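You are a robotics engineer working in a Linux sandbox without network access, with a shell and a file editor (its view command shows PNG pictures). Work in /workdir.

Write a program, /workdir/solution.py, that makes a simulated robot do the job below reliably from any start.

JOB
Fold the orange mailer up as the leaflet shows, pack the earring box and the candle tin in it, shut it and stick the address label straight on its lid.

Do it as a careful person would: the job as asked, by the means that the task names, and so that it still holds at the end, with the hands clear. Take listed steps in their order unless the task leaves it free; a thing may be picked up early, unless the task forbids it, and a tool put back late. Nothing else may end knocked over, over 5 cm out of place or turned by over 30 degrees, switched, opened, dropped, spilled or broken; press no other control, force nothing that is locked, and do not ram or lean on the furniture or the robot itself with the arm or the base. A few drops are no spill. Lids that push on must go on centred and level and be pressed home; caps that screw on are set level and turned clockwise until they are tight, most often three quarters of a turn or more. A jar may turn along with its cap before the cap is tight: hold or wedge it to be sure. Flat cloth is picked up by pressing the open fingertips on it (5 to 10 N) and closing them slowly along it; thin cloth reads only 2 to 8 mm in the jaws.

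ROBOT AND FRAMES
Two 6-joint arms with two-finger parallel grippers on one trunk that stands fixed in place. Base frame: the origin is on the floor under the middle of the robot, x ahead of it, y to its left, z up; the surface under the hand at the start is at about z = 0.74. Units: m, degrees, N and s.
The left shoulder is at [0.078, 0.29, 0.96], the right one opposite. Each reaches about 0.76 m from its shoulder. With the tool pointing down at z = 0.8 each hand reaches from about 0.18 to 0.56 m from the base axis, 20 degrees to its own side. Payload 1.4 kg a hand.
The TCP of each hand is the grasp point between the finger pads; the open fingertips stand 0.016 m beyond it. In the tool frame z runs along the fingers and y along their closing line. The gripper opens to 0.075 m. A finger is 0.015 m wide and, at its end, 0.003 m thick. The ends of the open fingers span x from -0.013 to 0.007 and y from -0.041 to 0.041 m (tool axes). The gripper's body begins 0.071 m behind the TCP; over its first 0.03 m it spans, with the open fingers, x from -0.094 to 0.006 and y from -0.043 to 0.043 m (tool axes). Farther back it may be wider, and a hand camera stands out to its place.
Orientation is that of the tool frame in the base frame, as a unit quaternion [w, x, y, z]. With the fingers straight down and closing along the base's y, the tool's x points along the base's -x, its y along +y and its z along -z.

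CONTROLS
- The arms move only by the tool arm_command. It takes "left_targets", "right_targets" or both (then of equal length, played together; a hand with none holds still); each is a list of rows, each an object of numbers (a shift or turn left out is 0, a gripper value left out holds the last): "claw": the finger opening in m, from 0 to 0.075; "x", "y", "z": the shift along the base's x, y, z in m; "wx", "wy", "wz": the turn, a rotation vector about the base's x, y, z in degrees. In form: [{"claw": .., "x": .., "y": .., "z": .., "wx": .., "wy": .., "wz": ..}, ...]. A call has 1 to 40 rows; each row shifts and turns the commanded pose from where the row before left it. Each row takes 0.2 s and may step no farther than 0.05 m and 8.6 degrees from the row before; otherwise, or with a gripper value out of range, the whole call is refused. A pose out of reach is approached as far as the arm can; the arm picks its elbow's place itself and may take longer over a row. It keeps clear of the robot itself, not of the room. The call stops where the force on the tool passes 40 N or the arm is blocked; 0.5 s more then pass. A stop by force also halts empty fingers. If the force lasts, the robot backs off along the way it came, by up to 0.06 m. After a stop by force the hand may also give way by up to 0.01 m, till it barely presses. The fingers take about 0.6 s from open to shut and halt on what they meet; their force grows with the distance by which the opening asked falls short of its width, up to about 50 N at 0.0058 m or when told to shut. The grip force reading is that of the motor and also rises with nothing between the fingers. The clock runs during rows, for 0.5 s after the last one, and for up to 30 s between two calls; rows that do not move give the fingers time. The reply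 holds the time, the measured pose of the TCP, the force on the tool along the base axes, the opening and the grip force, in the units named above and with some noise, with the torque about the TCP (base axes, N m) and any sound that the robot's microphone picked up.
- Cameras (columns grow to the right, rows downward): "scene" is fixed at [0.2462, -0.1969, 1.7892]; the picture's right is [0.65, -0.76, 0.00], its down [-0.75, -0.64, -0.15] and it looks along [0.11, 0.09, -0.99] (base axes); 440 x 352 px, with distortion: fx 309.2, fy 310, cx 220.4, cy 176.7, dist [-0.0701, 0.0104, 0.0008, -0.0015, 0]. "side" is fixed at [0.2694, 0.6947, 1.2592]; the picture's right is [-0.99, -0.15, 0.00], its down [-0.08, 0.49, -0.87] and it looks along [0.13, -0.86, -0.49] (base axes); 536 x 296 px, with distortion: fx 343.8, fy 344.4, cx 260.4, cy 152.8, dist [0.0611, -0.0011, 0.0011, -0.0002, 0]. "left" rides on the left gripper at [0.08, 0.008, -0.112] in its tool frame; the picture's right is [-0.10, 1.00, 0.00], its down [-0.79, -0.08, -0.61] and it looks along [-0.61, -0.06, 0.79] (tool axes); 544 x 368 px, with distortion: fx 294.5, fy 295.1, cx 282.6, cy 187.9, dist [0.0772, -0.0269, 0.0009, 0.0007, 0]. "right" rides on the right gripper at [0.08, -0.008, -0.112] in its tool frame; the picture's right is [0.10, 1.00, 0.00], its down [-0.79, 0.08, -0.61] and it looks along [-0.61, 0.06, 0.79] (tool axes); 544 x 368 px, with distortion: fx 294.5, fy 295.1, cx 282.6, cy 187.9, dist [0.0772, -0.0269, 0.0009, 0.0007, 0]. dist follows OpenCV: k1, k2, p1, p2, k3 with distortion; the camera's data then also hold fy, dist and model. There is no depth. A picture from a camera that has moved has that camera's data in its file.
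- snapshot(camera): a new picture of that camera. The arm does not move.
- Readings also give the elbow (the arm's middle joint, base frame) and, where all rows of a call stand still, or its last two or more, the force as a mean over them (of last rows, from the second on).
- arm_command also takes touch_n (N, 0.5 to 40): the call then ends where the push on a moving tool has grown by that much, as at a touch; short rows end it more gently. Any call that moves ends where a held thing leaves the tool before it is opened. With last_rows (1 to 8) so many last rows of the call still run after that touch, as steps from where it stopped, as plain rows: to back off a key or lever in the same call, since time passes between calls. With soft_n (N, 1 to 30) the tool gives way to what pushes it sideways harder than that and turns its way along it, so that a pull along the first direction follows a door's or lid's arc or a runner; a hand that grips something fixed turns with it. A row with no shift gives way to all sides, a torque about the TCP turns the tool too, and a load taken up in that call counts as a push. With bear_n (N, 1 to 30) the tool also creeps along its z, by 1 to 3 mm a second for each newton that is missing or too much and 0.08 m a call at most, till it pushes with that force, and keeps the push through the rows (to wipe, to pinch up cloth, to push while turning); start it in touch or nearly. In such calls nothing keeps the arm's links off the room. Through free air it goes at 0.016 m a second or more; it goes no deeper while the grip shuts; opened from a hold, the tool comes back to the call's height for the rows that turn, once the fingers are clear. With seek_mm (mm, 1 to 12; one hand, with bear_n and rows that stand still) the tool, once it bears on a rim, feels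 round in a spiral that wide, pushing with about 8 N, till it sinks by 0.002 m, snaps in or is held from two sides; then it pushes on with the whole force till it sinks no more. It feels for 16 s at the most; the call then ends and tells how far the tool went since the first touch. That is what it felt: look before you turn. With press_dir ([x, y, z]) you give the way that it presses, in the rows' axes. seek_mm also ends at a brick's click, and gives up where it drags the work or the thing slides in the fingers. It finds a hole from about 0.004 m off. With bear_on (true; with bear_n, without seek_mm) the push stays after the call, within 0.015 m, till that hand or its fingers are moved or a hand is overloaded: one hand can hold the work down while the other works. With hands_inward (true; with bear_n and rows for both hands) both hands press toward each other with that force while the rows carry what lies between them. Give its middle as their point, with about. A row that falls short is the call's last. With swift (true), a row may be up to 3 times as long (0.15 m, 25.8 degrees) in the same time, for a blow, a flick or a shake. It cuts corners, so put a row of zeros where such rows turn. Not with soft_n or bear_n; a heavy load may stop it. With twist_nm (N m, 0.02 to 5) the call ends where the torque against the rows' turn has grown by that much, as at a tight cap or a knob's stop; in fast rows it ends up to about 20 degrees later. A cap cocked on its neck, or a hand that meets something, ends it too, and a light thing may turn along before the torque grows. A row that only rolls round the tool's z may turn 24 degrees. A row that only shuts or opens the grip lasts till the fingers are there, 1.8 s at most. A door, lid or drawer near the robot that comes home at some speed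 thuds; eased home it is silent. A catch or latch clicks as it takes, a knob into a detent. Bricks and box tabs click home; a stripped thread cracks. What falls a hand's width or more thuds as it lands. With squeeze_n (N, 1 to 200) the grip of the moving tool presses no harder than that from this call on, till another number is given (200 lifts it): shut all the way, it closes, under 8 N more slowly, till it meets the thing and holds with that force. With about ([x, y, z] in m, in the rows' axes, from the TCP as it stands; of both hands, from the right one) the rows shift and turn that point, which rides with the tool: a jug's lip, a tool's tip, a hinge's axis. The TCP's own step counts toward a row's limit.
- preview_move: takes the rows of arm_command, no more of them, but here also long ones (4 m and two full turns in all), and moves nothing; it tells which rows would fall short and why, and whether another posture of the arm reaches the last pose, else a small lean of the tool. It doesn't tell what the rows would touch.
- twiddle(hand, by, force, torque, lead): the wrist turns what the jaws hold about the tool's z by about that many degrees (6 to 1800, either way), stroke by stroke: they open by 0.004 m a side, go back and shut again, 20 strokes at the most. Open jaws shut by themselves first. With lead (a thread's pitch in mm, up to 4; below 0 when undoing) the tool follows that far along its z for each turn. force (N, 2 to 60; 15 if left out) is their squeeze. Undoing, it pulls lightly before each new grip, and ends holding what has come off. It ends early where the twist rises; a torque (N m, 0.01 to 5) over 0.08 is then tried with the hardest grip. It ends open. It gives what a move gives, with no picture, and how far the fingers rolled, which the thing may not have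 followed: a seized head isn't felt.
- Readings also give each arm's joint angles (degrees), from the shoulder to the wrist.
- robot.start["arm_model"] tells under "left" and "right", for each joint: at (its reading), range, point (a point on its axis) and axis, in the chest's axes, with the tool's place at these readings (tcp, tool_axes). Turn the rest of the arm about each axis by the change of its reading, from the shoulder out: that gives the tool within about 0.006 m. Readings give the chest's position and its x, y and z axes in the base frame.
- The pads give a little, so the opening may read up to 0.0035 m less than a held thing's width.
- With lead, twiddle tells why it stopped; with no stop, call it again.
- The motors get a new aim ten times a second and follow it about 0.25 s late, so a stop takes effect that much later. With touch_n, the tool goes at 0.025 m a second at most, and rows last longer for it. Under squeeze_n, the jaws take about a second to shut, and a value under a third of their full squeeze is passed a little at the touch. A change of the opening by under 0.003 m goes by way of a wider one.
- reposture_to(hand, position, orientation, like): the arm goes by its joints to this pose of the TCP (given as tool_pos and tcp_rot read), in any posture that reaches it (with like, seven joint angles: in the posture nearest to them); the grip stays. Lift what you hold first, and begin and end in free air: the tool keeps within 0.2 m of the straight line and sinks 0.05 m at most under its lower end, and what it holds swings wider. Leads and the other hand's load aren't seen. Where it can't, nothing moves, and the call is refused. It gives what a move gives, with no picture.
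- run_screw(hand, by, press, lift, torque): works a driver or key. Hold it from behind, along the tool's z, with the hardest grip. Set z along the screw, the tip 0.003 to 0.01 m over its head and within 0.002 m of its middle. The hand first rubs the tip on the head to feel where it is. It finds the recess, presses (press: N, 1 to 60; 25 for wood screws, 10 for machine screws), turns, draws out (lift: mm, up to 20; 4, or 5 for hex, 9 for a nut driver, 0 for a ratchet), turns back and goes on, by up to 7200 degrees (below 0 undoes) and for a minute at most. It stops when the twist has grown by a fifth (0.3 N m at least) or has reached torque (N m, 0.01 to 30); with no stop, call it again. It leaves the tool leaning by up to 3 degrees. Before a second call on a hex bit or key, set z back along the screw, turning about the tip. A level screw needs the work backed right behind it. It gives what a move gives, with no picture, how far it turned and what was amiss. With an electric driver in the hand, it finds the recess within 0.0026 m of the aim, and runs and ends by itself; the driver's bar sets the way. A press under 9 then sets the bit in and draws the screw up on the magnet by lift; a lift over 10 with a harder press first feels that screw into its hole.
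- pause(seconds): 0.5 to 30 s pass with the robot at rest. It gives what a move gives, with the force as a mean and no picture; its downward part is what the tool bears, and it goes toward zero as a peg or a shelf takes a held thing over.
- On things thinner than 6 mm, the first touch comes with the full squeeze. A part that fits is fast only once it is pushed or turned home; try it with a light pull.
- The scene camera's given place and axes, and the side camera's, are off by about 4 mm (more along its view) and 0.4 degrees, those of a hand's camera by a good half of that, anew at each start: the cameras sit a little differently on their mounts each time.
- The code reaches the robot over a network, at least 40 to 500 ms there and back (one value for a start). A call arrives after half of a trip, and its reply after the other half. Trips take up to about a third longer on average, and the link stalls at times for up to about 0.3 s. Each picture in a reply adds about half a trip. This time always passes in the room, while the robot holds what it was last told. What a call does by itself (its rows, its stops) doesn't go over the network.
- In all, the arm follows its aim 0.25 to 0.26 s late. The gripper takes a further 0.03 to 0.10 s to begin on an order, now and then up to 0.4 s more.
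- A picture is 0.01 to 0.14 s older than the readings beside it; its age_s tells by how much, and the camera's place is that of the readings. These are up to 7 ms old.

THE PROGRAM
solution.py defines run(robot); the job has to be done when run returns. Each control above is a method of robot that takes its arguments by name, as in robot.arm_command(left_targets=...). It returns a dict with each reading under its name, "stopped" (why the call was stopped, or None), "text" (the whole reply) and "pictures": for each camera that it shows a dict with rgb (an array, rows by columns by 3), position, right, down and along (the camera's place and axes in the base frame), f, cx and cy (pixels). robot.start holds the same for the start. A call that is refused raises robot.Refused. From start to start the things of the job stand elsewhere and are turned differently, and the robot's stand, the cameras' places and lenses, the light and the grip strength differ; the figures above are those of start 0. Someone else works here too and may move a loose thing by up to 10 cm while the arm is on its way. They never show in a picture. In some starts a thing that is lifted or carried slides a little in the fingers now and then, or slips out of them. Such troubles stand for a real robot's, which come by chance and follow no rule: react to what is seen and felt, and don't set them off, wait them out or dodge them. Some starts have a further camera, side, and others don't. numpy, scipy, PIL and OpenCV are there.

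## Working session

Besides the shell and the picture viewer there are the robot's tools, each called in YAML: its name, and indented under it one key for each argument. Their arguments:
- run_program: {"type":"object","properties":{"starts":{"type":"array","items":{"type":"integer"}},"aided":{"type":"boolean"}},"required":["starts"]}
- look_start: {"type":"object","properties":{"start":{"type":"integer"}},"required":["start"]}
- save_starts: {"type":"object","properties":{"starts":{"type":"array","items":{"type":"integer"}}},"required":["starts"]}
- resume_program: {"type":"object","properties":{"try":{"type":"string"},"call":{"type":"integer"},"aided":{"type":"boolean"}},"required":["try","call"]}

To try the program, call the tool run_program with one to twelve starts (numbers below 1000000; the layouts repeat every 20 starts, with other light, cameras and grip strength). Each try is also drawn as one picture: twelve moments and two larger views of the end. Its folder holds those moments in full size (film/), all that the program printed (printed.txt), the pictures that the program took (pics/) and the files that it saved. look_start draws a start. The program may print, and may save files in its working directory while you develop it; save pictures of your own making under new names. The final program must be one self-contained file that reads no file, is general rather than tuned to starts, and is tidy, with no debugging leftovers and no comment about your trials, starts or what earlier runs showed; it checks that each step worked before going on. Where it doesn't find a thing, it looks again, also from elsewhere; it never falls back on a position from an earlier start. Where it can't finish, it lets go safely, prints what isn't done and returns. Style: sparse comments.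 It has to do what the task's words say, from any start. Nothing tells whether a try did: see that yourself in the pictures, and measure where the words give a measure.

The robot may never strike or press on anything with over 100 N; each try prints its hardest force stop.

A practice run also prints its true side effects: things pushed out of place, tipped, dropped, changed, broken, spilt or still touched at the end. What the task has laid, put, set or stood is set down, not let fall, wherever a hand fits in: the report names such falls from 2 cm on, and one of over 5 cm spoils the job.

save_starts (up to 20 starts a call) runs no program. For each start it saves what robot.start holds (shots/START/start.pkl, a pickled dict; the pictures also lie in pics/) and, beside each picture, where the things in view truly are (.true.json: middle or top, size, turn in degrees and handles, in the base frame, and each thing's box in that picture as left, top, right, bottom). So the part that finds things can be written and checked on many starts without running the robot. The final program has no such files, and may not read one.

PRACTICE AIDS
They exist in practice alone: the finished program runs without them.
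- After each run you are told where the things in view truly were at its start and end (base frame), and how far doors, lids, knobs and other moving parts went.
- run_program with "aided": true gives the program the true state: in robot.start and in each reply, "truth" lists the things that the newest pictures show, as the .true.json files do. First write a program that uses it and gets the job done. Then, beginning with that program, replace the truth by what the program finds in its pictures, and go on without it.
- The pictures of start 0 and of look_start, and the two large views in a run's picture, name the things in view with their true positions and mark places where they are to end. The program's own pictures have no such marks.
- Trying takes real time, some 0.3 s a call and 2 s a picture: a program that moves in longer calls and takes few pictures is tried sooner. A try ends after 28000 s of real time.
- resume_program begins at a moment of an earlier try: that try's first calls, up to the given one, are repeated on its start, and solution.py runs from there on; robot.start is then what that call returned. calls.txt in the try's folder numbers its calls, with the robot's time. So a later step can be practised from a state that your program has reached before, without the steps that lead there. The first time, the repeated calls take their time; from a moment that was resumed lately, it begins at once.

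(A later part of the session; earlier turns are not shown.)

```bash
cd /workdir; cat src/core.py
```

```text
"""Folds the mailer, packs it, shuts it and labels it.

Lengths are in mm and angles in degrees. The world frame is the robot's base frame lifted to the table top.
"""
import copy
import re
from functools import partial
from itertools import islice, product

import cv2
import numpy as np
from scipy.ndimage import map_coordinates
from scipy.optimize import least_squares
from scipy.spatial.transform import Rotation

TABLE = np.array([0, 0, 740.0])
HANDS = ('left', 'right')
SIDE = {'left': 1, 'right': -1}
EYE = np.eye(3)


class Trouble(Exception):
    pass


# ---------------------------------------------------------------- geometry

def rx(a):
    c, s = np.cos(np.radians(a)), np.sin(np.radians(a))
    return np.array([[1, 0, 0], [0, c, -s], [0, s, c]])


def ry(a):
    c, s = np.cos(np.radians(a)), np.sin(np.radians(a))
    return np.array([[c, 0, s], [0, 1, 0], [-s, 0, c]])


def rz(a):
    c, s = np.cos(np.radians(a)), np.sin(np.radians(a))
    return np.array([[c, -s, 0], [s, c, 0], [0, 0, 1]])


def turn(v):
    return cv2.Rodrigues(np.radians(np.asarray(v, float)))[0]


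def unturn(R):
    return np.degrees(Rotation.from_matrix(R).as_rotvec())


def wrap(a):
    return (a + 180) % 360 - 180


def polar(r, a):
    return r * np.array([np.cos(np.radians(a)), np.sin(np.radians(a))])


def heading(v):
    return np.degrees(np.arctan2(v[1], v[0]))


def norm(v):
    return np.sqrt(np.sum(np.square(v), -1))


def place(pose):
    """Axes and origin of a pose (x, y, yaw) on the table."""
    return rz(pose[2]), np.array([pose[0], pose[1], 0.0])


DOWN = np.diag([-1.0, 1.0, -1.0])


def tilt(az, pitch=0, roll=0):
    """Tool down, its slanted side facing az degrees left of +y; pitch tips it that way, roll to its left."""
    return rz(90 + az) @ ry(-pitch) @ rx(roll) @ DOWN


def lean(az, x, y):
    """Tool down, its slanted side facing az, with its body leaning toward +x and +y by these angles."""
    return turn((-y, x, 0)) @ tilt(az)


# ---------------------------------------------------------------- arms

LIMITS = np.array([[-148, 173], [-88, 118], [2, 175], [-88, 88], [2, 178], [-118, 118]], float)
STIFFNESS = np.array([85, 85, 85, 15, 15, 12.0]) * 1000
DEAD_BAND = np.array([0.27, 0.75, 0.46, 0.42, 0.42, 0.42])
PLAY = np.array([0.15, 0.06, 0, 0, 0.04, 0.04])
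FLEX = np.array([0, 0.05, 0.03, 0.38, 0.37, 0.3])
BEYOND = np.triu(np.tile([0, 1.3, 1.0, 0.45, 0.35, 0.65], (6, 1)))
SHOULDER = np.array([60, 300, 220.9])
UPPER, FORE, WRIST, BEND = 264, 252.5, 74.4, 13.65
FLANGE = np.array([44, 0, 166.3])
TIP, HEEL = np.array([-1, 0, 16.0]), np.array([6, 0, -71.0])


def chain(q, sg):
    """TCP, tool axes, and a point and direction of each joint's axis."""
    o = SHOULDER * [1, sg, 1]
    R = rz(-sg * q[0])
    points, axes = [o], [np.array([0, 0, -sg * 1.0])]
    for step, angle in (((20, 0, 0), q[1]), ((0, 0, UPPER), q[2] - BEND), ((0, 0, FORE), q[3] + BEND)):
        o = o + R @ step
        points.append(o)
        axes.append(R[:, 1])
        R = R @ ry(angle)
    o = o + WRIST * R[:, 2]
    axes.append(-sg * R[:, 0])
    R = R @ rx(-sg * (q[4] - 90))
    axes.append(-sg * R[:, 2])
    R = R @ rz(-sg * q[5])
    return o + R @ FLANGE, R, np.array(points + [o, o]), np.array(axes)


def solve(p, R, sg):
    """Joint angles for a TCP pose, and how much farther the arm could stretch."""
    w = p - R @ FLANGE - SHOULDER * [1, sg, 1]
    az = heading(w)
    M = rz(-az) @ R
    pitch = np.arctan2(M[0, 2], M[2, 2]) % (2 * np.pi)
    r = np.hypot(w[0], w[1]) - 20 - WRIST * np.sin(pitch)
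    z = w[2] - WRIST * np.cos(pitch)
    e = np.arccos(min(1, max(-1, (r * r + z * z - UPPER ** 2 - FORE ** 2) / (2 * UPPER * FORE))))
    q2 = np.degrees(np.arctan2(r, z) - np.arctan2(FORE * np.sin(e), UPPER + FORE * np.cos(e)))
    q3 = np.degrees(e) + BEND
    q = np.array([-sg * az, q2, q3, np.degrees(pitch) - q2 - q3,
                  90 + sg * np.degrees(np.arcsin(min(1, max(-1, M[1, 2])))),
                  -sg * np.degrees(np.arctan2(M[1, 0], M[1, 1]))])
    return q, UPPER + FORE - np.hypot(r, z)


def sag(q, sg):
    """How far the joints give under the arm's weight without the readings showing it."""
    _, R, J, axes = chain(q, sg)
    centres = np.array([J[1], (J[1] + J[2]) / 2, (J[2] + J[3]) / 2, (J[3] + J[4]) / 2, J[4] + 20 * R[:, 2],
                        J[4] + R @ [10, 0, 80]])
    lever = BEYOND @ centres - BEYOND.sum(1)[:, None] * J
    torque = 9.81e-3 * (lever[:, 0] * axes[:, 1] - lever[:, 1] * axes[:, 0])
    return FLEX * torque + 0.11 * np.tanh(torque / [1, 0.3, 0.3, 0.1, 0.1, 0.5])


BLADE = np.array([(-1, 2, 13, 4), (-5, 3, 3, 7), (-3, 5, -12, 9), (-19, 5, -12, 9), (-5, 8, -33, 12), (-25, 8, -33, 12),
                  (-42, 8, -33, 12), (-6, 12, -55, 14), (-32, 12, -55, 14), (-58, 12, -55, 14), (-82, 12, -58, 13)], float)
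PALM = np.array([(x, y, -76, 17) for x in (-80, -56, -32, -8) for y in (-28, 0, 28)]
                + [(-44, 0, z, 33) for z in (-105, -130, -155, -180)]
                + [(x, 0, -122, 10) for x in (0, 20, 40, 60)] + [(90, 0, -123, 25)], float)
TRUNK = [(EYE, np.array([0, 0, 130]), np.array([145, 450, 25])), (EYE, np.array([0, 0, 460]), np.array([70, 70, 350]))]


def spheres(q, sg, claw):
    """Centres and radii of spheres that cover an arm from its elbow on, the fingers first."""
    p, R, J, axes = chain(q, sg)
    blade = BLADE + [0, claw / 2, 0, 0]
    hand = np.vstack([blade, blade * [1, -1, 1, 1], PALM])
    links = np.vstack([J[4] + np.outer([-15, 30, 70], sg * axes[4]), J[3] + np.outer([-15, 15], axes[3]),
                       J[2] + np.outer(np.arange(6) / 6, J[3] - J[2])])
    return np.vstack([p + hand[:, :3] @ R.T, links]), np.concatenate([hand[:, 3], np.full(len(links), 38)])


def stack(boxes):
    return [np.array(column) for column in zip(*boxes)]


TRUNK_BOXES = stack(TRUNK)


def gap(body, boxes):
    """The least distance of the spheres from the boxes (stacked axes, centres, half sizes)."""
    centres, radii = body
    R, c, half = boxes
    return (norm(np.maximum(np.abs((centres - c[:, None]) @ R) - half[:, None], 0)) - radii).min()


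def apart(a, b):
    return (norm(a[0][:, None] - b[0]) - a[1][:, None] - b[1]).min()


def route(start, goal, room, margin):
    """Joint waypoints that keep room(q) over the margin, except close to the two ends."""
    lever = np.resize([7, 7, 5, 4, 3, 2.0], len(start))
    far = lambda a, b: norm((a - b) * lever)
    ends = [(q, room(q) - 3) for q in (start, goal)]

    def free(a, b):
        steps = np.linspace(a, b, int(far(a, b) / 12) + 2)[1:]
        return all(room(q) >= min([margin] + [r + 0.15 * far(q, e) for e, r in ends]) for q in steps)

    if free(start, goal):
        return [start, goal]
    if len(start) > 6:
        return None
    rng = np.random.default_rng(0)
    trees = [[[start]], [[goal]]]
    for k in range(1500):
        spread = 15 + k / 15
        aim = np.clip(start + rng.random() * (goal - start) + spread * rng.uniform(-1, 1, 6), *(LIMITS + [5, -5]).T)
        a = min(trees[k % 2], key=lambda path: far(path[-1], aim))
        q = a[-1] + (aim - a[-1]) * min(1, 80 / far(aim, a[-1]))
        again, stretch = solve(*chain(q, 1)[:2], 1)
        if stretch < 4 or np.abs(again - q).max() > 0.1 or not free(a[-1], q):
            continue
        trees[k % 2].append(a + [q])
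        b = min(trees[1 - k % 2], key=lambda path: far(path[-1], q))
        if free(q, b[-1]):
            path = (a + [q] + b[::-1])[::1 - 2 * (k % 2)]
            for _ in range(40):
                i, j = np.sort(rng.uniform(0, len(path) - 1, 2))
                u, v = (path[int(t)] + t % 1 * (path[int(t) + 1] - path[int(t)]) for t in (i, j))
                if int(j) > int(i) and free(u, v):
                    path = path[:int(i) + 1] + [u, v] + path[int(j) + 1:]
            return path
    return None


class Way:
    """A waypoint: a fingertip's place (finger +1 or -1, 0 for their middle) and the force it exerts."""

    def __init__(self, tip, R, claw, finger=0, force=(0, 0, 0), speed=150):
        self.tip, self.R, self.claw, self.finger, self.speed = np.asarray(tip, float), R, claw, finger, speed
        self.force = np.asarray(force, float)
        self.p = self.tip - R @ (TIP + [0, finger * claw / 2, 0])

    def but(self, **changes):
        """A copy with these changes and, unless one is given, no force."""
        return Way(**{'tip': self.tip, 'R': self.R, 'claw': self.claw, 'finger': self.finger, 'speed': self.speed, **changes})

    def by(self, x=0, y=0, z=0, **changes):
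        return self.but(tip=self.tip + [x, y, z], **changes)

    def back(self, distance, **changes):
        return self.but(tip=self.tip - distance * self.R[:, 2], **changes)

    def moved(self, R, t):
        return self.but(tip=R @ self.tip + t, R=R @ self.R, force=R @ self.force)

    def mirrored(self):
        flip = np.array([-1, 1, 1])
        return self.but(tip=flip * self.tip, R=flip[:, None] * self.R * [1, -1, 1], finger=-self.finger,
                        force=flip * self.force)


class Arm:
    """One arm. Its error holds the joints' offsets, the shift and turn of its base, and those of its camera."""

    def __init__(self, name, reply):
        self.name, self.sg = name, SIDE[name]
        self.bias, self.drag = np.zeros(6), np.zeros(6)
        self.correct(np.r_[np.zeros(10), -0.8, np.zeros(7)])
        self.read(reply)
        self.claw = self.opening
        self.lost = self.reset = False
        self.load, self.contact = None, TIP
        self.resync()

    def correct(self, error):
        self.error, self.offset, self.Rb = error, error[:6], turn(error[9:12])
        shoulder = SHOULDER * [1, self.sg, 1]
        self.tb = shoulder + error[6:9] - self.Rb @ shoulder
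        along = np.array([-0.6092, -self.sg * 0.06, 0.7907])
        right = np.cross(along, [0, 0, 1])
        self.lens = np.array([79.5, self.sg * 7.8, -111.7]), np.c_[right, np.cross(along, right), along]
        self.lens = self.lens[0], self.lens[1] / norm(self.lens[1].T)

    def read(self, reply):
        w, x, y, z = reply[self.name + '_tcp_rot']
        self.seen = 1000 * np.array(reply[self.name + '_tool_pos']) - TABLE, Rotation.from_quat([x, y, z, w]).as_matrix()
        self.q = solve(*self.seen, self.sg)[0]
        self.opening = 1000 * reply[self.name + '_opening']

    def resync(self):
        self.sent, self.aim, self.push = self.seen, self.q.copy(), np.zeros(3)
        self.drag = np.zeros(6)

    def forward(self, q):
        """The true pose of the TCP at these readings."""
        p, R = chain(q + self.offset + sag(q + self.offset, self.sg), self.sg)[:2]
        return self.Rb @ p + self.tb, self.Rb @ R

    def inverse(self, p, R, exact=True):
        """The readings for a true pose, and the room left to the limits (mm of stretch or degrees)."""
        q, stretch = solve((p - self.tb) @ self.Rb, self.Rb.T @ R, self.sg)
        q = q - self.offset - (sag(q - sag(q, self.sg), self.sg) if exact else 0)
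        return q, min((q - LIMITS[:, 0]).min(), (LIMITS[:, 1] - q).min(), stretch)

    def body(self, q=None, claw=None):
        centres, radii = spheres((self.q if q is None else q) + self.offset, self.sg, self.claw if claw is None else claw)
        return centres @ self.Rb.T + self.tb, radii

    def laden(self, q, claw):
        """The body with one more sphere for what the hand carries."""
        centres, radii = self.body(q, claw)
        if not self.load:
            return centres, radii
        p, R = self.forward(q)
        return np.vstack([centres, p + self.load['ahead'] * R[:, 2]]), np.r_[radii, self.load['radius']]

    def dropped(self):
        return bool(self.load) and self.opening < self.load['width'] - 6

    def camera(self, q, drag):
        p, R = self.forward(q - PLAY * drag)
        Rc = R @ self.lens[1]
        return p + R @ self.lens[0] + Rc @ self.error[12:15], Rc @ turn(self.error[15:])

    def tip(self, finger=0):
        p, R = self.forward(self.q - PLAY * self.drag)
        return p + R @ (TIP + [0, finger * self.opening / 2, 0])

    def give(self, q, force):
        """Joint deflections that make the hand exert this force at its point of contact."""
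        p, R, points, axes = chain(q, self.sg)
        return np.degrees(np.cross(axes, p + R @ self.contact - points) @ force / STIFFNESS)

    def softness(self, q, direction):
        """How many mm the fingertip gives for each newton along this direction."""
        p, R, points, axes = chain(q, self.sg)
        return (np.cross(axes, p + R @ TIP - points) @ direction) ** 2 @ (1 / STIFFNESS)

    def steps(self, a, b):
        """How many rows the leg from state a to waypoint b needs."""
        p, R, force = a
        q = self.inverse(b.p, b.R, False)[0]
        sunk = norm(chain(q + self.give(q, b.force - force), self.sg)[0] - chain(q, self.sg)[0])
        spin = norm(unturn(b.R @ R.T))
        return int(np.ceil(max((norm(b.p - p) + sunk) / (0.2 * b.speed), spin / min(6.0, 1 + 0.045 * b.speed), 1) - 1e-6))

    def row(self, p, R, force, claw):
        q = self.inverse(p, R)[0]
        if np.abs(q - self.aim).max() > 0.01:
            self.drag = np.clip(self.drag + (q - self.aim) / 0.08, -1, 1)
        self.aim, self.push, self.claw, self.reset = q, force, claw, False
        p, R = chain(q + self.drag * (DEAD_BAND + PLAY) - self.bias + self.give(q, force), self.sg)[:2]
        shift, spin = p - self.sent[0], unturn(R @ self.sent[1].T)
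        scale = min(1, 49 / (norm(shift) + 1e-9), 8.5 / (norm(spin) + 1e-9))
        shift, spin = shift * scale, spin * scale
        self.sent = self.sent[0] + shift, turn(spin) @ self.sent[1]
        row = dict(zip(('x', 'y', 'z', 'wx', 'wy', 'wz'), map(float, np.r_[shift / 1000, spin])))
        return dict(row, claw=float(np.clip(claw / 1000, 0, 0.075)))


class Rig:
    def __init__(self, robot):
        self.robot = robot
        self.arms = {h: Arm(h, robot.start) for h in HANDS}
        self.text = ''

    def call(self, control, **arguments):
        try:
            reply = getattr(self.robot, control)(**arguments)
        except self.robot.Refused as refusal:
            for arm in self.arms.values():
                arm.lost |= arm.name + '_targets' in arguments
            raise Trouble(f'a call was refused: {refusal}') from None
        if 'left_tool_pos' in reply:
            for arm in self.arms.values():
                arm.read(reply)
        self.text += reply['text']
        return reply

    def move(self, paths, hold=0, contact=TIP, **options):
        """Plays the hands' waypoints leg by leg together. Returns why it stopped early, or None."""
        arms = [self.arms[h] for h in paths]
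        for a in arms:
            a.contact = contact
        state = {a.name: (*a.forward(a.aim), a.push) for a in arms}
        plan = {a.name: [] for a in arms}
        for leg in range(max(map(len, paths.values()))):
            ways = {a.name: paths[a.name][min(leg, len(paths[a.name]) - 1)] for a in arms}
            n = max(a.steps(state[a.name], ways[a.name]) for a in arms)
            for a in arms:
                (p, R, force), w = state[a.name], ways[a.name]
                spin = unturn(w.R @ R.T)
                for t in np.arange(1, n + 1) / n:
                    plan[a.name].append((p + t * (w.p - p), turn(t * spin) @ R, force + t * (w.force - force), w.claw))
                state[a.name] = w.p, w.R, w.force
        return self.play({h: rows + rows[-1:] * hold for h, rows in plan.items()}, **options)

    def play(self, plan, **options):
        count, first, shortfalls = len(next(iter(plan.values()))), 0, 0
        while first < count:
            part = {h: rows[first:first + 40] for h, rows in plan.items()}
            for a in self.arms.values():
                # a stop takes the push off an idle hand too
                if a.reset and a.name not in plan and a.push.any():
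                    part[a.name] = [(*a.forward(a.aim), a.push, a.claw)] * min(40, count - first)
            reply = self.call('arm_command', **options,
                              **{h + '_targets': [self.arms[h].row(*s) for s in rows] for h, rows in part.items()})
            stop, short = reply['stopped'], re.search(r'out of reach.*?row (\d+).*?short by ([\d.]+) m and ([\d.]+)', reply['text'])
            if not stop and 'out of reach' not in reply['text']:
                first += 40
                continue
            for a in self.arms.values():
                if a.name in plan:
                    a.resync()
                    a.lost |= not stop
                elif stop:
                    a.sent, a.reset = a.seen, True
            if stop:
                row = re.search(r'row (\d+)', stop)
                if 'left the tool' not in stop or not row or any(a.dropped() for a in self.arms.values()):
                    return stop
                first += max(int(row[1]) - 1, 1)
                continue
            # a row that falls only a little short is passed over
            shortfalls += 1
            if not short or float(short[2]) > 0.03 or float(short[3]) > 10 or shortfalls > 6:
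                return 'out of reach'
            first += int(short[1])
            for name in plan:
                self.anchor(self.arms[name])
        return None

    def anchor(self, arm):
        """After a row out of reach the commanded pose is unknown; this sets it to the present one."""
        p, R = arm.seen
        self.call('reposture_to', hand=arm.name, position=((p + TABLE) / 1000).tolist(),
                  orientation=np.roll(Rotation.from_matrix(R).as_quat(), 1).tolist())
        arm.resync()
        arm.sent, arm.lost = (p, R), False

    def travel(self, goals, clear, margin=20):
        """Takes the hands through free air to these waypoints, together where they can, else in the given order."""
        arms = [self.arms[h] for h in goals]
        ends = []
        for a in arms:
            if a.lost:
                self.anchor(a)
            q, room = a.inverse(goals[a.name].p, goals[a.name].R)
            if room < 0:
                raise Trouble(f'the {a.name} hand cannot reach {goals[a.name].tip.round()}')
            ends.append(q)
            a.bias *= 1 - min(0.7, np.abs(q - a.aim).max() / 60)
        idle = [a.body() for a in self.arms.values() if a not in arms]

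        def room(q):
            moving = [a.laden(joints, max(a.opening, goals[a.name].claw)) for a, joints in zip(arms, q.reshape(-1, 6))]
            return min([clear(body) for body in moving] + [apart(*moving, *idle) - 12])

        path = route(np.concatenate([a.aim for a in arms]), np.concatenate(ends), room, margin)
        if path is None and len(arms) > 1:
            for h in goals:
                self.travel({h: goals[h]}, clear, margin)
            return
        if path is None and margin > 8:
            return self.travel(goals, clear, margin / 2)
        if path is None:
            raise Trouble(f'no free way for the {arms[0].name} hand')
        fine = np.vstack([path[:1]] + [np.linspace(a, b, 12)[1:] for a, b in zip(path, path[1:])]).reshape(-1, len(arms), 6)
        cost = np.full(len(fine) - 1, 1e-6)
        for k, a in enumerate(arms):
            poses = [chain(q, a.sg)[:2] for q in fine[:, k]]
            cost = np.maximum(cost, [max(norm(p1 - p0) / 42, norm(unturn(R1 @ R0.T)) / 7.5)
                                     for (p0, R0), (p1, R1) in zip(poses, poses[1:])])
        clock = np.r_[0, np.cumsum(cost)]
        ticks = np.linspace(0, clock[-1], int(clock[-1]) + 2)[1:]
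        plan = {}
        for k, a in enumerate(arms):
            joints = np.array([np.interp(ticks, clock, column) for column in fine[:, k].T]).T
            plan[a.name] = [(*a.forward(q), np.zeros(3), goals[a.name].claw) for q in joints]
        stop = self.play(plan)
        if stop:
            raise Trouble(f'a move through free air was stopped: {stop}')

    def settle(self, *hands, within=1.2):
        """Takes out what friction has left, for hands in free air."""
        for _ in range(2):
            rows = {}
            for a in map(self.arms.get, hands):
                p, R = a.forward(a.aim)
                if norm(p + R @ TIP - a.tip()) < within:
                    continue
                miss = a.aim - a.q + PLAY * a.drag
                way = np.where(np.abs(a.drag) > 0.99, a.drag, np.sign(miss))
                a.bias = np.clip(a.bias - np.where(way == a.drag, miss, 0), -1.5, 1.5)
                # a joint that has overshot goes back and comes again from the same side
                a.drag = np.where(miss * way < -0.08, -1.3 * way, way)
                rows[a.name + '_targets'] = [a.row(p, R, a.push, a.claw) for _ in range(2)]
                a.drag = way
                rows[a.name + '_targets'] += [a.row(p, R, a.push, a.claw) for _ in range(2)]
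            if not rows:
                return
            self.call('arm_command', **rows)
```

```bash
cd /workdir; cat src/vision.py
```

```text
from card import *

# ---------------------------------------------------------------- pictures


class View:
    """A picture, the camera's place and axes (right, down, along), and how far these may be off."""

    def __init__(self, picture, p, R, bodies, slack):
        self.p, self.R, self.slack = p, R, np.repeat(slack, 3)
        self.f = np.array([picture['f'], picture.get('fy', picture['f'])])
        self.c = np.array([picture['cx'], picture['cy']])
        self.dist = np.asarray(picture.get('dist', np.zeros(5)), float)
        self.rgb = picture['rgb'].astype(np.float32)
        soft = cv2.GaussianBlur(self.rgb, (0, 0), 0.6)
        self.orange = (soft[..., 0] - soft[..., 2]) / (soft.sum(2) + 20)
        self.light = np.log(soft[..., 0] + 12)
        self.open = np.ones(self.orange.shape, np.uint8)
        for centres, radii in bodies:
            depth = (centres - p) @ R[:, 2]
            for uv, r, z in zip(self.project(centres), radii, depth):
                if z > r + 5:
                    cv2.circle(self.open, tuple(uv.round().astype(int).tolist()), int(self.f[0] * (r + 3) / z + 2), 0, -1)
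        self.vote = np.clip((self.orange - 0.27) / 0.06, -1, 1)
        self.vote[(self.open == 0) & (self.vote < 0)] = 0

    def project(self, points):
        d = (points - self.p) @ self.R
        xy = d[..., :2] / np.maximum(d[..., 2:], 15)
        x, y = np.clip(xy[..., 0], -1.2, 1.2), np.clip(xy[..., 1], -1.2, 1.2)
        k1, k2, p1, p2, k3 = self.dist
        r2 = np.minimum(x * x + y * y, 1.5)
        skew = np.stack([2 * p1 * x * y + p2 * (r2 + 2 * x * x), p1 * (r2 + 2 * y * y) + 2 * p2 * x * y], -1)
        return (xy * (1 + r2 * (k1 + r2 * (k2 + r2 * k3)))[..., None] + skew) * self.f + self.c

    def at(self, image, uv, outside=np.nan):
        flat = uv.reshape(-1, 2).astype(np.float32)
        return map_coordinates(image, flat.T[::-1], np.float32, order=1, cval=outside).reshape(uv.shape[:-1])

    def cover(self, frames):
        """The pixels that the panels cover."""
        mask = np.zeros(self.orange.shape, np.uint8)
        for name, (R, t) in frames.items():
            corners = SLABS[name] @ R.T + t
            if ((corners - self.p) @ self.R[:, 2]).max() > 15:
                hull = cv2.convexHull((self.project(corners) * 8).astype(np.int32))
                cv2.fillConvexPoly(mask, hull, 1, shift=3)
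        return mask

    def shift(self, step):
        self.p, self.R = self.p + step[:3], turn(step[3:]) @ self.R


# ---------------------------------------------------------------- fitting the mailer to pictures

def _rim():
    """Points along the panels' edges: panel, place, outward direction, and whether the card is cut there."""
    rows = []
    for k, (_, _, _, outline) in enumerate(PANELS.values()):
        for a, b in zip(outline, np.roll(outline, -1, 0)):
            count = int((norm(b - a) - 1) / 4)
            for t in (np.arange(count) + 0.5) / max(count, 1):
                p, out = a + t * (b - a), np.cross(b - a, [0, 0, 1]) / norm(b - a)
                rows.append((k, p, out, owner(p + 1.2 * out) < 0))
    return [np.array(column) for column in zip(*rows)]


def _owners():
    chart = np.full((1200, 1200), -1, np.int32)
    for k, (_, _, _, outline) in enumerate(PANELS.values()):
        cv2.fillPoly(chart, [(outline[:, :2] * 2 + 600).round().astype(np.int32)], k)
    return chart


def owner(points):
    """The number of the panel at these places of the flat blank, or -1."""
    ij = np.clip(points * 2 + 600.5, 0, 1199).astype(int)
    return OWNERS[ij[..., 1], ij[..., 0]]


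OWNERS = _owners()
SLABS = {n: np.vstack([p[3] + [0, 0, CARD / 2], p[3] - [0, 0, CARD / 2]]) for n, p in PANELS.items()}
RIM_PANEL, RIM, RIM_OUT, RIM_CUT = _rim()


def tipped(angle):
    """The base's frame when it is tipped up about the back crease."""
    R, crease = rx(-angle), PANELS['back'][1]
    return R, crease - R @ crease


def pose_of(state):
    return np.array([state['x'], state['y'], state['yaw']])


def posed(state, pose):
    return dict(state, x=pose[0], y=pose[1], yaw=pose[2])


def shape(state):
    """The panels' frames in the world. The mailer rests on its base, or with on_back on its back wall."""
    R, t = place(pose_of(state))
    if state.get('on_back'):
        Rb, tb = tipped(state['back'])
        R, t = R @ Rb, t + R @ tb
    return fold(state, R, t)


def rim_of(frames):
    R = np.array([f[0] for f in frames.values()])[RIM_PANEL]
    t = np.array([f[1] for f in frames.values()])[RIM_PANEL]
    return np.einsum('nij,nj->ni', R, RIM) + t, np.einsum('nij,nj->ni', R, RIM_OUT), R[:, :, 2]


def hidden(view, frames, points, panels):
    """Which of these points of these panels lie behind another panel."""
    behind = np.zeros(len(points), bool)
    for k, (R, t) in enumerate(frames.values()):
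        eye, local = (view.p - t) @ R, (points - t) @ R
        share = (CARD / 2 - eye[2]) / (local[:, 2] - eye[2] + 1e-9)
        near = (share > 0) & ((1 - share) * norm(local - eye) > 2) & (panels != k)
        behind |= near & (owner(eye + share[:, None] * (local - eye)) == k)
    return behind


def edges(view, frames, reach):
    """Seeks the mailer's outline and its dark cut edges within reach (mm) of where the model has them.

    Returns the rim points found, their places, the picture's normals there and the distance along these in pixels,
    which of them are outline, and which rim points were sought.
    """
    mid, out, face = rim_of(frames)
    ray = mid - view.p
    depth = ray @ view.R[:, 2]
    scale = view.f[0] / np.maximum(depth, 15)
    face = face * -np.sign((out * ray).sum(1) * (face * ray).sum(1))[:, None]
    corner = mid + face * CARD / 2
    uv = view.project(corner)
    along = view.project(corner + np.cross(out, face)) - uv
    length = norm(along) + 1e-9
    along /= length[:, None]
    normal = along[:, ::-1] * [1, -1]
    normal *= np.sign(((view.project(corner + out + face) - uv) * normal).sum(1))[:, None]
    band = ((uv - view.project(mid)) * normal).sum(1)
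    cover = view.cover(frames)
    usable = (depth > 60) & (length > 0.3 * scale) & (view.at(view.open, uv, 0) > 0.9)
    outline = usable & (view.at(cover, uv + 2.2 * normal) + view.at(cover, uv + 5 * normal) < 0.3)
    line = usable & ~outline & RIM_CUT & ((out * ray).sum(1) < 0) & (band > 0.6)
    line[line] = ~hidden(view, frames, mid[line], RIM_PANEL[line])
    sought = np.flatnonzero(outline | line)
    if not len(sought):
        return sought, mid[sought], normal[sought], depth[sought], outline[sought], sought
    outline, normal, along, band = outline[sought], normal[sought], along[sought], band[sought]
    points = np.where(outline[:, None], corner[sought], mid[sought])
    far = np.clip(reach * scale[sought], 2.5, 45)
    s = np.arange(-np.ceil(far.max()) - 1, np.ceil(far.max()) + 1.1, 0.5)
    track = view.project(points)[:, None] + normal[:, None] * s[:, None]
    score = np.zeros(track.shape[:2], np.float32)
    o, n = track[outline], normal[outline, None]
    inner, outer = view.at(view.orange, o - 1.2 * n), view.at(view.orange, o + 1.2 * n)
    score[outline] = (inner - outer) / 0.09 * (inner > 0.24) * (outer < 0.3) * (view.at(view.open, o + 2 * n, 0) > 0.9)
    o, wide = track[~outline], (normal * (band[:, None] + 1.8))[~outline, None]
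    step = (along * np.maximum(band, 0.8)[:, None])[~outline, None]
    dark = sum(view.at(view.light, o + k * step) for k in (-2, -1, 0, 1, 2)) / 5
    sides = np.minimum(view.at(view.light, o - wide), view.at(view.light, o + wide))
    score[~outline] = (sides - dark) / 0.12 * (view.at(view.open, o, 0) > 0.9)
    score = np.nan_to_num(score)
    pull = np.minimum(score, 1.5 + 0.3 * score) * (1 - 0.4 * (s / far[:, None]) ** 2) * (np.abs(s) <= far[:, None])
    best = np.clip(pull.argmax(1), 2, len(s) - 3)
    rows = np.arange(len(best))
    peak = np.maximum(score[rows[:, None], best[:, None] + np.arange(-2, 3)] - 0.5 * score[rows, best, None], 0)
    miss = s[best] + 0.5 * peak @ np.arange(-2, 3) / (peak.sum(1) + 1e-9)
    # against the table the blue channel places the outline without the bias of a colour ratio
    around = np.arange(-2, 2.1, 0.5)
    blue = np.diff(view.at(view.rgb[..., 2], view.project(points)[:, None] + normal[:, None] * (miss[:, None] + around)[..., None]))
    blue = np.maximum(np.nan_to_num(blue), 0)
    miss += np.where(outline & (blue.sum(1) > 30), blue ** 2 @ (around[1:] - 0.25) / ((blue ** 2).sum(1) + 1e-9), 0)
    found = pull[rows, best] > 0.9
    return sought[found], points[found], normal[found], miss[found], outline[found], sought


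def fit(views, state, slack, reaches=(10, 6, 4, 2.5, 2), prior=None):
    """Adjusts the state's entries named in slack, and the cameras, to the edges. Returns the state and the evidence."""
    state, prior, names = dict(state), prior or state, list(slack)
    count = len(names)
    stiff = 1 / np.concatenate([[slack[n] for n in names]] + [np.r_[v.slack, 0.4] for v in views]) ** 2
    total = np.r_[[state[n] - prior[n] for n in names], np.zeros(7 * len(views))]
    for reach in reaches:
        frames = shape(state)
        mid = rim_of(frames)[0]
        motion = np.array([(rim_of(shape({**state, n: state[n] + 0.01}))[0] - mid) * 100 for n in names]).reshape(count, len(mid), 3)
        blocks, misses, pixels, seen, asked = [], [], [], [], []
        for k, view in enumerate(views):
            which, points, normal, miss, outline, sought = edges(view, frames, reach)
            d = (points - view.p) @ view.R
            g = np.c_[normal, -(normal * d[:, :2]).sum(1) / d[:, 2]] * view.f[0] / d[:, 2:] @ view.R.T
            J = np.zeros((len(which), len(total)))
            J[:, :count] = np.einsum('kni,ni->nk', motion[:, which], g)
            J[:, count + 7 * k:count + 7 * k + 7] = np.c_[-g, -np.radians(np.cross(points - view.p, g)), outline]
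            blocks.append(J)
            misses.append(miss - outline * total[count + 7 * k + 6])
            pixels.append(view.f[0] / d[:, 2])
            seen.append(which)
            asked.append(sought)
        J, miss, pixels = np.vstack(blocks), np.concatenate(misses), np.concatenate(pixels)
        noise = np.hypot(0.4, 0.5 * pixels)
        step = np.zeros(len(total))
        for share in (0.6, 0.4, 0.25, 0.25):
            rest = miss - J @ step
            trust = 1 / (1 + (rest / np.maximum(1.2 * noise, share * reach * pixels)) ** 2) ** 2 / (2.5 * noise) ** 2
            information = J.T * trust @ J
            step = np.linalg.solve(information + np.diag(stiff), J.T * trust @ miss - stiff * total)
        total += step
        for n, change in zip(names, step):
            state[n] += change
        for k, view in enumerate(views):
            view.shift(step[count + 7 * k:count + 7 * k + 6])
    good = np.concatenate(seen)[np.abs(miss - J @ step) < 2.5 * noise]
    spread = np.sqrt(np.diag(np.linalg.inv(information + np.diag(stiff))))
    tally = lambda which: dict(zip(NAMES, np.bincount(RIM_PANEL[which], minlength=len(NAMES))))
    return state, dict(found=tally(good), sought=tally(np.concatenate(asked)), spread=dict(zip(names, spread)),
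                       information=information, total=total)


def match(views, state):
    """How well the mailer in this state covers the orange of the pictures, in square mm."""
    frames = shape(state)
    middle = frames['base'][1] + [0, 0, 40]
    return sum((norm(middle - v.p) / v.f[0]) ** 2 * v.vote[v.cover(frames) > 0].sum() for v in views)


# ---------------------------------------------------------------- calibration

ERROR_MEAN = np.array([0] * 10 + [-0.8, 0, -0.5, -0.5, 1.8, 0, 0, 0])
ERROR_SPREAD = np.array([0.3, 0.35, 0.2, 2.6, 1.8, 2.2, 10, 4, 2, 0.12, 0.6, 0.4, 0.8, 0.8, 2.3, 0.13, 0.15, 0.12])


def camera_of(picture):
    u, _, v = np.linalg.svd(np.c_[picture['right'], picture['down'], picture['along']])
    return 1000 * np.array(picture['position']) - TABLE, u @ v


def joints_of(arm, picture):
    """The arm's readings when it took this picture."""
    p, R = camera_of(picture)
    R = R @ arm.lens[1].T
    return solve(p - R @ arm.lens[0], R, arm.sg)[0]


def calibrate(arms, sights, pose):
    """Finds the arms' errors from camera poses fitted to the blank at this pose. Returns its better pose and the misfit."""
    def misfit(x):
        for arm, error in zip(arms, x[3:].reshape(2, -1)):
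            arm.correct(ERROR_MEAN + error * ERROR_SPREAD)
        R, t = place(pose + x[:3] * [9, 9, 0.5])
        R = R @ rz(-pose[2])
        rest = [x]
        for arm, q, drag, view, weight in sights:
            p, Rc = arm.camera(q, drag)
            rest.append(weight @ np.r_[p - R @ (view.p - place(pose)[1]) - t, unturn(Rc @ (R @ view.R).T)])
        return np.concatenate(rest)

    start = np.concatenate([np.zeros(3)] + [(a.error - ERROR_MEAN) / ERROR_SPREAD for a in arms])
    x = least_squares(misfit, start, loss='soft_l1', f_scale=2.5, ftol=1e-3, max_nfev=12).x
    return pose + x[:3] * [9, 9, 0.5], np.sqrt(np.mean(misfit(x)[len(x):] ** 2))


def weight_of(evidence):
    """The weight of a fitted camera pose, allowing for the arm's play."""
    doubt = np.linalg.inv(evidence['information'] + np.diag([1e-4] * 6 + [6]))[:6, :6]
    return np.linalg.cholesky(np.linalg.inv(0.5 * doubt + np.diag([0.35] * 3 + [0.06] * 3) ** 2)).T


# ---------------------------------------------------------------- the table and the things on it

CELL = 3.0
GRID = np.stack(np.meshgrid(np.arange(60, 1000, CELL), np.arange(-750, 750, CELL), [0], indexing='ij'), -1)[:, :, 0]
BOX, TIN, LABEL = 'earring box', 'candle tin', 'address label'
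GOODS = (BOX, TIN)
GOODS_HEIGHT, LABEL_HEIGHT = 17, 75
PRINTER = np.array([0, 45, 0]), np.array([120, 140])


def disc(radius):
    return cv2.getStructuringElement(cv2.MORPH_ELLIPSE, (2 * int(radius) + 1,) * 2)


def ring(low, high):
    r = norm(GRID[:25, :25] - GRID[12, 12])
    kernel = ((r >= low) & (r <= high)).astype(np.float32)
    return kernel / kernel.sum()


def block(x, y, *heights):
    return np.array([(i * x / 2, j * y / 2, z) for z in heights for i, j in ((-1, -1), (1, -1), (1, 1), (-1, 1))])


def within(p, x, y):
    return (np.abs(p[..., 0]) <= x / 2) & (np.abs(p[..., 1]) <= y / 2)


def scan(view, cue, z, pattern, size, yaws, allowed=True):
    """The pose at which the cue, seen from above at height z, best follows the pattern (+1 high, -1 low)."""
    half = int(size / CELL)
    top = np.pad(view.at(cue, view.project(GRID + [0, 0, z]), 0), half)
    local = GRID[:2 * half + 1, :2 * half + 1] - GRID[half, half]
    best = -np.inf, None
    for yaw in yaws:
        kernel = pattern(local @ rz(yaw)).astype(np.float32)
        kernel /= np.where(kernel > 0, (kernel > 0).sum(), (kernel < 0).sum())
        score = np.where(allowed, cv2.matchTemplate(top, kernel, cv2.TM_CCORR), -9)
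        i, j = np.unravel_index(score.argmax(), score.shape)
        best = max(best, (score[i, j], (*GRID[i, j, :2], yaw)))
    return np.array(best[1]), best[0]


def hug(view, cue, corners, pose, plane=(EYE, np.zeros(3))):
    """Shifts and turns a convex thing until the cue drops most across its outline. Returns the pose and that drop."""
    def drop(pose, depth):
        R, t = place(pose)
        points = (corners @ R.T + t) @ plane[0].T + plane[1]
        hull = cv2.convexHull(view.project(points).astype(np.float32))[:, 0]
        side = np.roll(hull, -1, 0) - hull
        length = norm(side) + 1e-6
        out = side[:, ::-1] * [1, -1] / length[:, None] * max(0.8, depth * view.f[0] / norm(points[0] - view.p))
        rim = hull + side * np.linspace(0.08, 0.92, 9)[:, None, None]
        step = np.tanh(view.at(cue, rim - out) - view.at(cue, rim + out)) * view.at(view.open, rim, 0)
        return np.nan_to_num(step).mean(0) @ length / length.sum()

    for depth, step in ((4, 3), (2, 1.2), (1, 0.5), (0.7, 0.2)):
        for _ in range(12):
            tries = pose + step * np.r_[np.zeros((1, 3)), EYE, -EYE] * [1, 1, 1.5]
            scores = [drop(p, depth) for p in tries]
            if max(scores) < scores[0] + 1e-5:
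                break
            pose = tries[np.argmax(scores)]
    return pose, drop(pose, 2)


def find_mailer(view, state, yaws):
    """The state moved to where the picture shows the mailer's silhouette, or None."""
    R, t = place(pose_of(state))
    local = GRID[:201, :201] - GRID[100, 100]
    chart = hidden(view, shape(state), local.reshape(-1, 3) @ R.T + t - [0, 0, 2], -1).reshape(201, 201).astype(np.uint8)
    chart = 2.0 * chart - cv2.dilate(chart, disc(4))
    pattern = lambda p: chart[tuple(np.clip(p[..., :2] / CELL + 100.5, 0, 200).astype(int).transpose(2, 0, 1))]
    pose, score = scan(view, view.vote, 0, pattern, 285, yaws)
    return posed(state, pose) if score > 0.5 else None


def find(view, name, allowed=True, height=0):
    """Pose of a thing that stands at this height and how sure that is (over 1 for a clear sight), or None."""
    r, g, b = cv2.GaussianBlur(view.rgb, (0, 0), 0.6).transpose(2, 0, 1)
    z = LABEL_HEIGHT if name == LABEL else height + GOODS_HEIGHT
    allowed = allowed & (cv2.erode(view.at(view.open, view.project(GRID + [0, 0, z]), 0), disc(4)) > 0.5)
    white = np.percentile(r[view.open > 0], 85)
    if name == BOX:
        cue = cv2.morphologyEx(np.clip((b - g) / (r + g + b + 20) / 0.1, 0, 1.5), cv2.MORPH_CLOSE, disc(1))
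        pose, score = scan(view, cue * view.open, z - 3, lambda p: 2.0 * within(p, 56, 40) - within(p, 80, 64), 52,
                           range(0, 180, 15), allowed)
        pose, drop = hug(view, cue, block(56, 40, height, z), pose)
        sure = min(score / 0.7, drop / 0.55)
    elif name == TIN:
        mean = lambda cue, low, high: cv2.filter2D(view.at(cue, view.project(GRID + [0, 0, z]), np.median(cue)), -1,
                                                   ring(low, high))
        red = (r - b) / white
        # a bright orange picture on a dark disc with a paler rim
        score = np.min([(mean(red, 0, 10) - mean(red, 17, 22)) / 0.16, (mean(view.light, 0, 10) - mean(view.light, 17, 21)) / 0.3,
                        (mean(view.light, 27, 33) - mean(view.light, 17, 21)) / 0.3], 0) * allowed
        pose = GRID[np.unravel_index(score.argmax(), score.shape)]
        pose, drop = hug(view, -view.light / 0.35, np.c_[polar(22.3, np.arange(0, 360, 20)).T, np.full(18, z)], pose)
        sure = min(score.max(), drop / 0.3)
    else:
        cue = np.tanh((view.light - np.log(0.62 * white + 12)) / 0.25) * view.open
        pose, score = scan(view, cue, z, lambda p: 1.0 * within(p - [0, 10, 0], 54, 54) - (
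            within(p - [0, 30, 0], 88, 84) & ~within(p, 62, 82)), 90, range(-180, 180, 8), allowed)
        pose, drop = hug(view, view.light / 0.5, block(56, 76, z), pose)
        sure = min(score / 1.3, drop / 0.5)
    return (pose, sure) if sure > 0.6 else None


def bare_table(view, card):
    """The cells of the grid that the picture shows, and those of them that are bare table or under the card."""
    uv = view.project(GRID)
    tone = cv2.GaussianBlur(np.log(view.rgb + 20), (0, 0), 0.7)
    slope = np.hypot(*[cv2.Sobel(tone, -1, dx, 1 - dx) / 8 for dx in (0, 1)]).max(2)
    light, tint = view.at(view.rgb.sum(2), uv, 0), view.at(view.orange, uv, 1)
    seen = cv2.erode(view.at(view.open, uv, 0), disc(2)) > 0.9
    plain = seen & (view.at(slope, uv, 1) < 0.045)
    middle = plain & ~card & within(GRID - [470, 0, 0], 240, 800)
    if middle.sum() < 300:
        return card, card
    bright, glare = np.percentile(light[middle], 75), view.at(view.rgb[..., 0], uv, 0) > 247
    middle &= light > 0.7 * bright
    usual = np.median(tint[middle & ~glare if (middle & ~glare).sum() > 200 else middle])
    plain &= (light > 0.33 * bright) & ((np.abs(tint - usual) < 0.055) | glare & (tint < usual))
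    _, parts, sizes, _ = cv2.connectedComponentsWithStats((~plain).astype(np.uint8))
    return seen, plain | (sizes[parts, cv2.CC_STAT_AREA] < 25) | card


class Room:
    """What stands still: the table's front and right edges, low things on it, and boards that lean back."""

    def __init__(self, fixed, others, state, things):
        x, y = GRID[:, 0, 0], GRID[0, :, 1]
        local = lambda pose: (GRID - place(pose)[1]) @ rz(pose[2])
        card = cv2.dilate((owner(local(pose_of(state))) >= 0).astype(np.uint8), disc(5)) > 0
        seen, bare = np.zeros((2, *card.shape), bool)
        for views in (fixed, others):
            unknown = ~seen
            for view in views:
                shown, free = bare_table(view, card)
                seen, bare = seen | shown, bare | free & unknown
        bare[x < 170] = False
        for name in set(GOODS) & set(things):
            bare |= norm(local(things[name])) < 48
        parts = cv2.connectedComponents(cv2.morphologyEx(bare.astype(np.uint8), cv2.MORPH_OPEN, disc(4)), connectivity=4)[1]
        self.bare = cv2.dilate((parts == np.bincount(parts[parts > 0]).argmax()).astype(np.uint8), disc(1)) > 0
        self.front = self.edge(self.bare[:, np.abs(y) < 420], x, 420)
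        self.right = self.edge(self.bare[x < 800].T, y, things[LABEL][1] - 80 if LABEL in things else -350)
        taken = seen & ~self.bare & (GRID[..., 0] > self.front + 30) & (GRID[..., 1] > self.right + 30)
        taken &= (GRID[..., 0] < 840) & (GRID[..., 1] < 640)
        low, tall = np.zeros((2, *card.shape), np.uint8)
        if LABEL in things:
            printer = local(things[LABEL]) - PRINTER[0]
            taken &= ~within(printer, *(PRINTER[1] + 90))
            low[within(printer, *PRINTER[1])] = 1
        for outline in cv2.findContours(taken.astype(np.uint8), cv2.RETR_EXTERNAL, cv2.CHAIN_APPROX_SIMPLE)[0]:
            hull = cv2.convexHull(outline)
            if cv2.contourArea(hull) * CELL ** 2 > 2500:
                kind = tall if x[outline[:, 0, 1].max()] > 830 else low
                cv2.drawContours(kind, [hull if np.ptp(hull[:, 0], axis=0).max() * CELL < 520 else outline], 0, 1, -1)
        tall = cv2.dilate(tall, np.ones((1, 25), np.uint8))
        tall[x > 830] = 1
        away = lambda mask: np.minimum(cv2.distanceTransform(mask, cv2.DIST_L2, 5) * CELL, 999)
        self.low, self.tall = away(1 - low), away(1 - tall) - away(tall)

    @staticmethod
    def edge(bare, places, latest):
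        """Where most columns first show table."""
        first = places[bare.argmax(0)[bare.any(0)]]
        first = np.r_[first[first < latest], latest]
        return np.median(first[np.abs(first - max(first, key=lambda v: (np.abs(first - v) < 7).sum())) < 7])

    def gaps(self, centres, radii=0):
        """The distance of each sphere from the things on the table and from the wall beside it."""
        i, j = np.clip(((centres[:, :2] - GRID[0, 0, :2]) / CELL + 0.5).astype(int), 0, np.array(GRID.shape[:2]) - 1).T
        z = centres[:, 2]
        return np.minimum(np.minimum(np.hypot(self.low[i, j], np.maximum(z - 80, 0)), (self.tall[i, j] + 0.45 * z) / 1.1),
                          centres[:, 1] - self.right + 10) - radii
```

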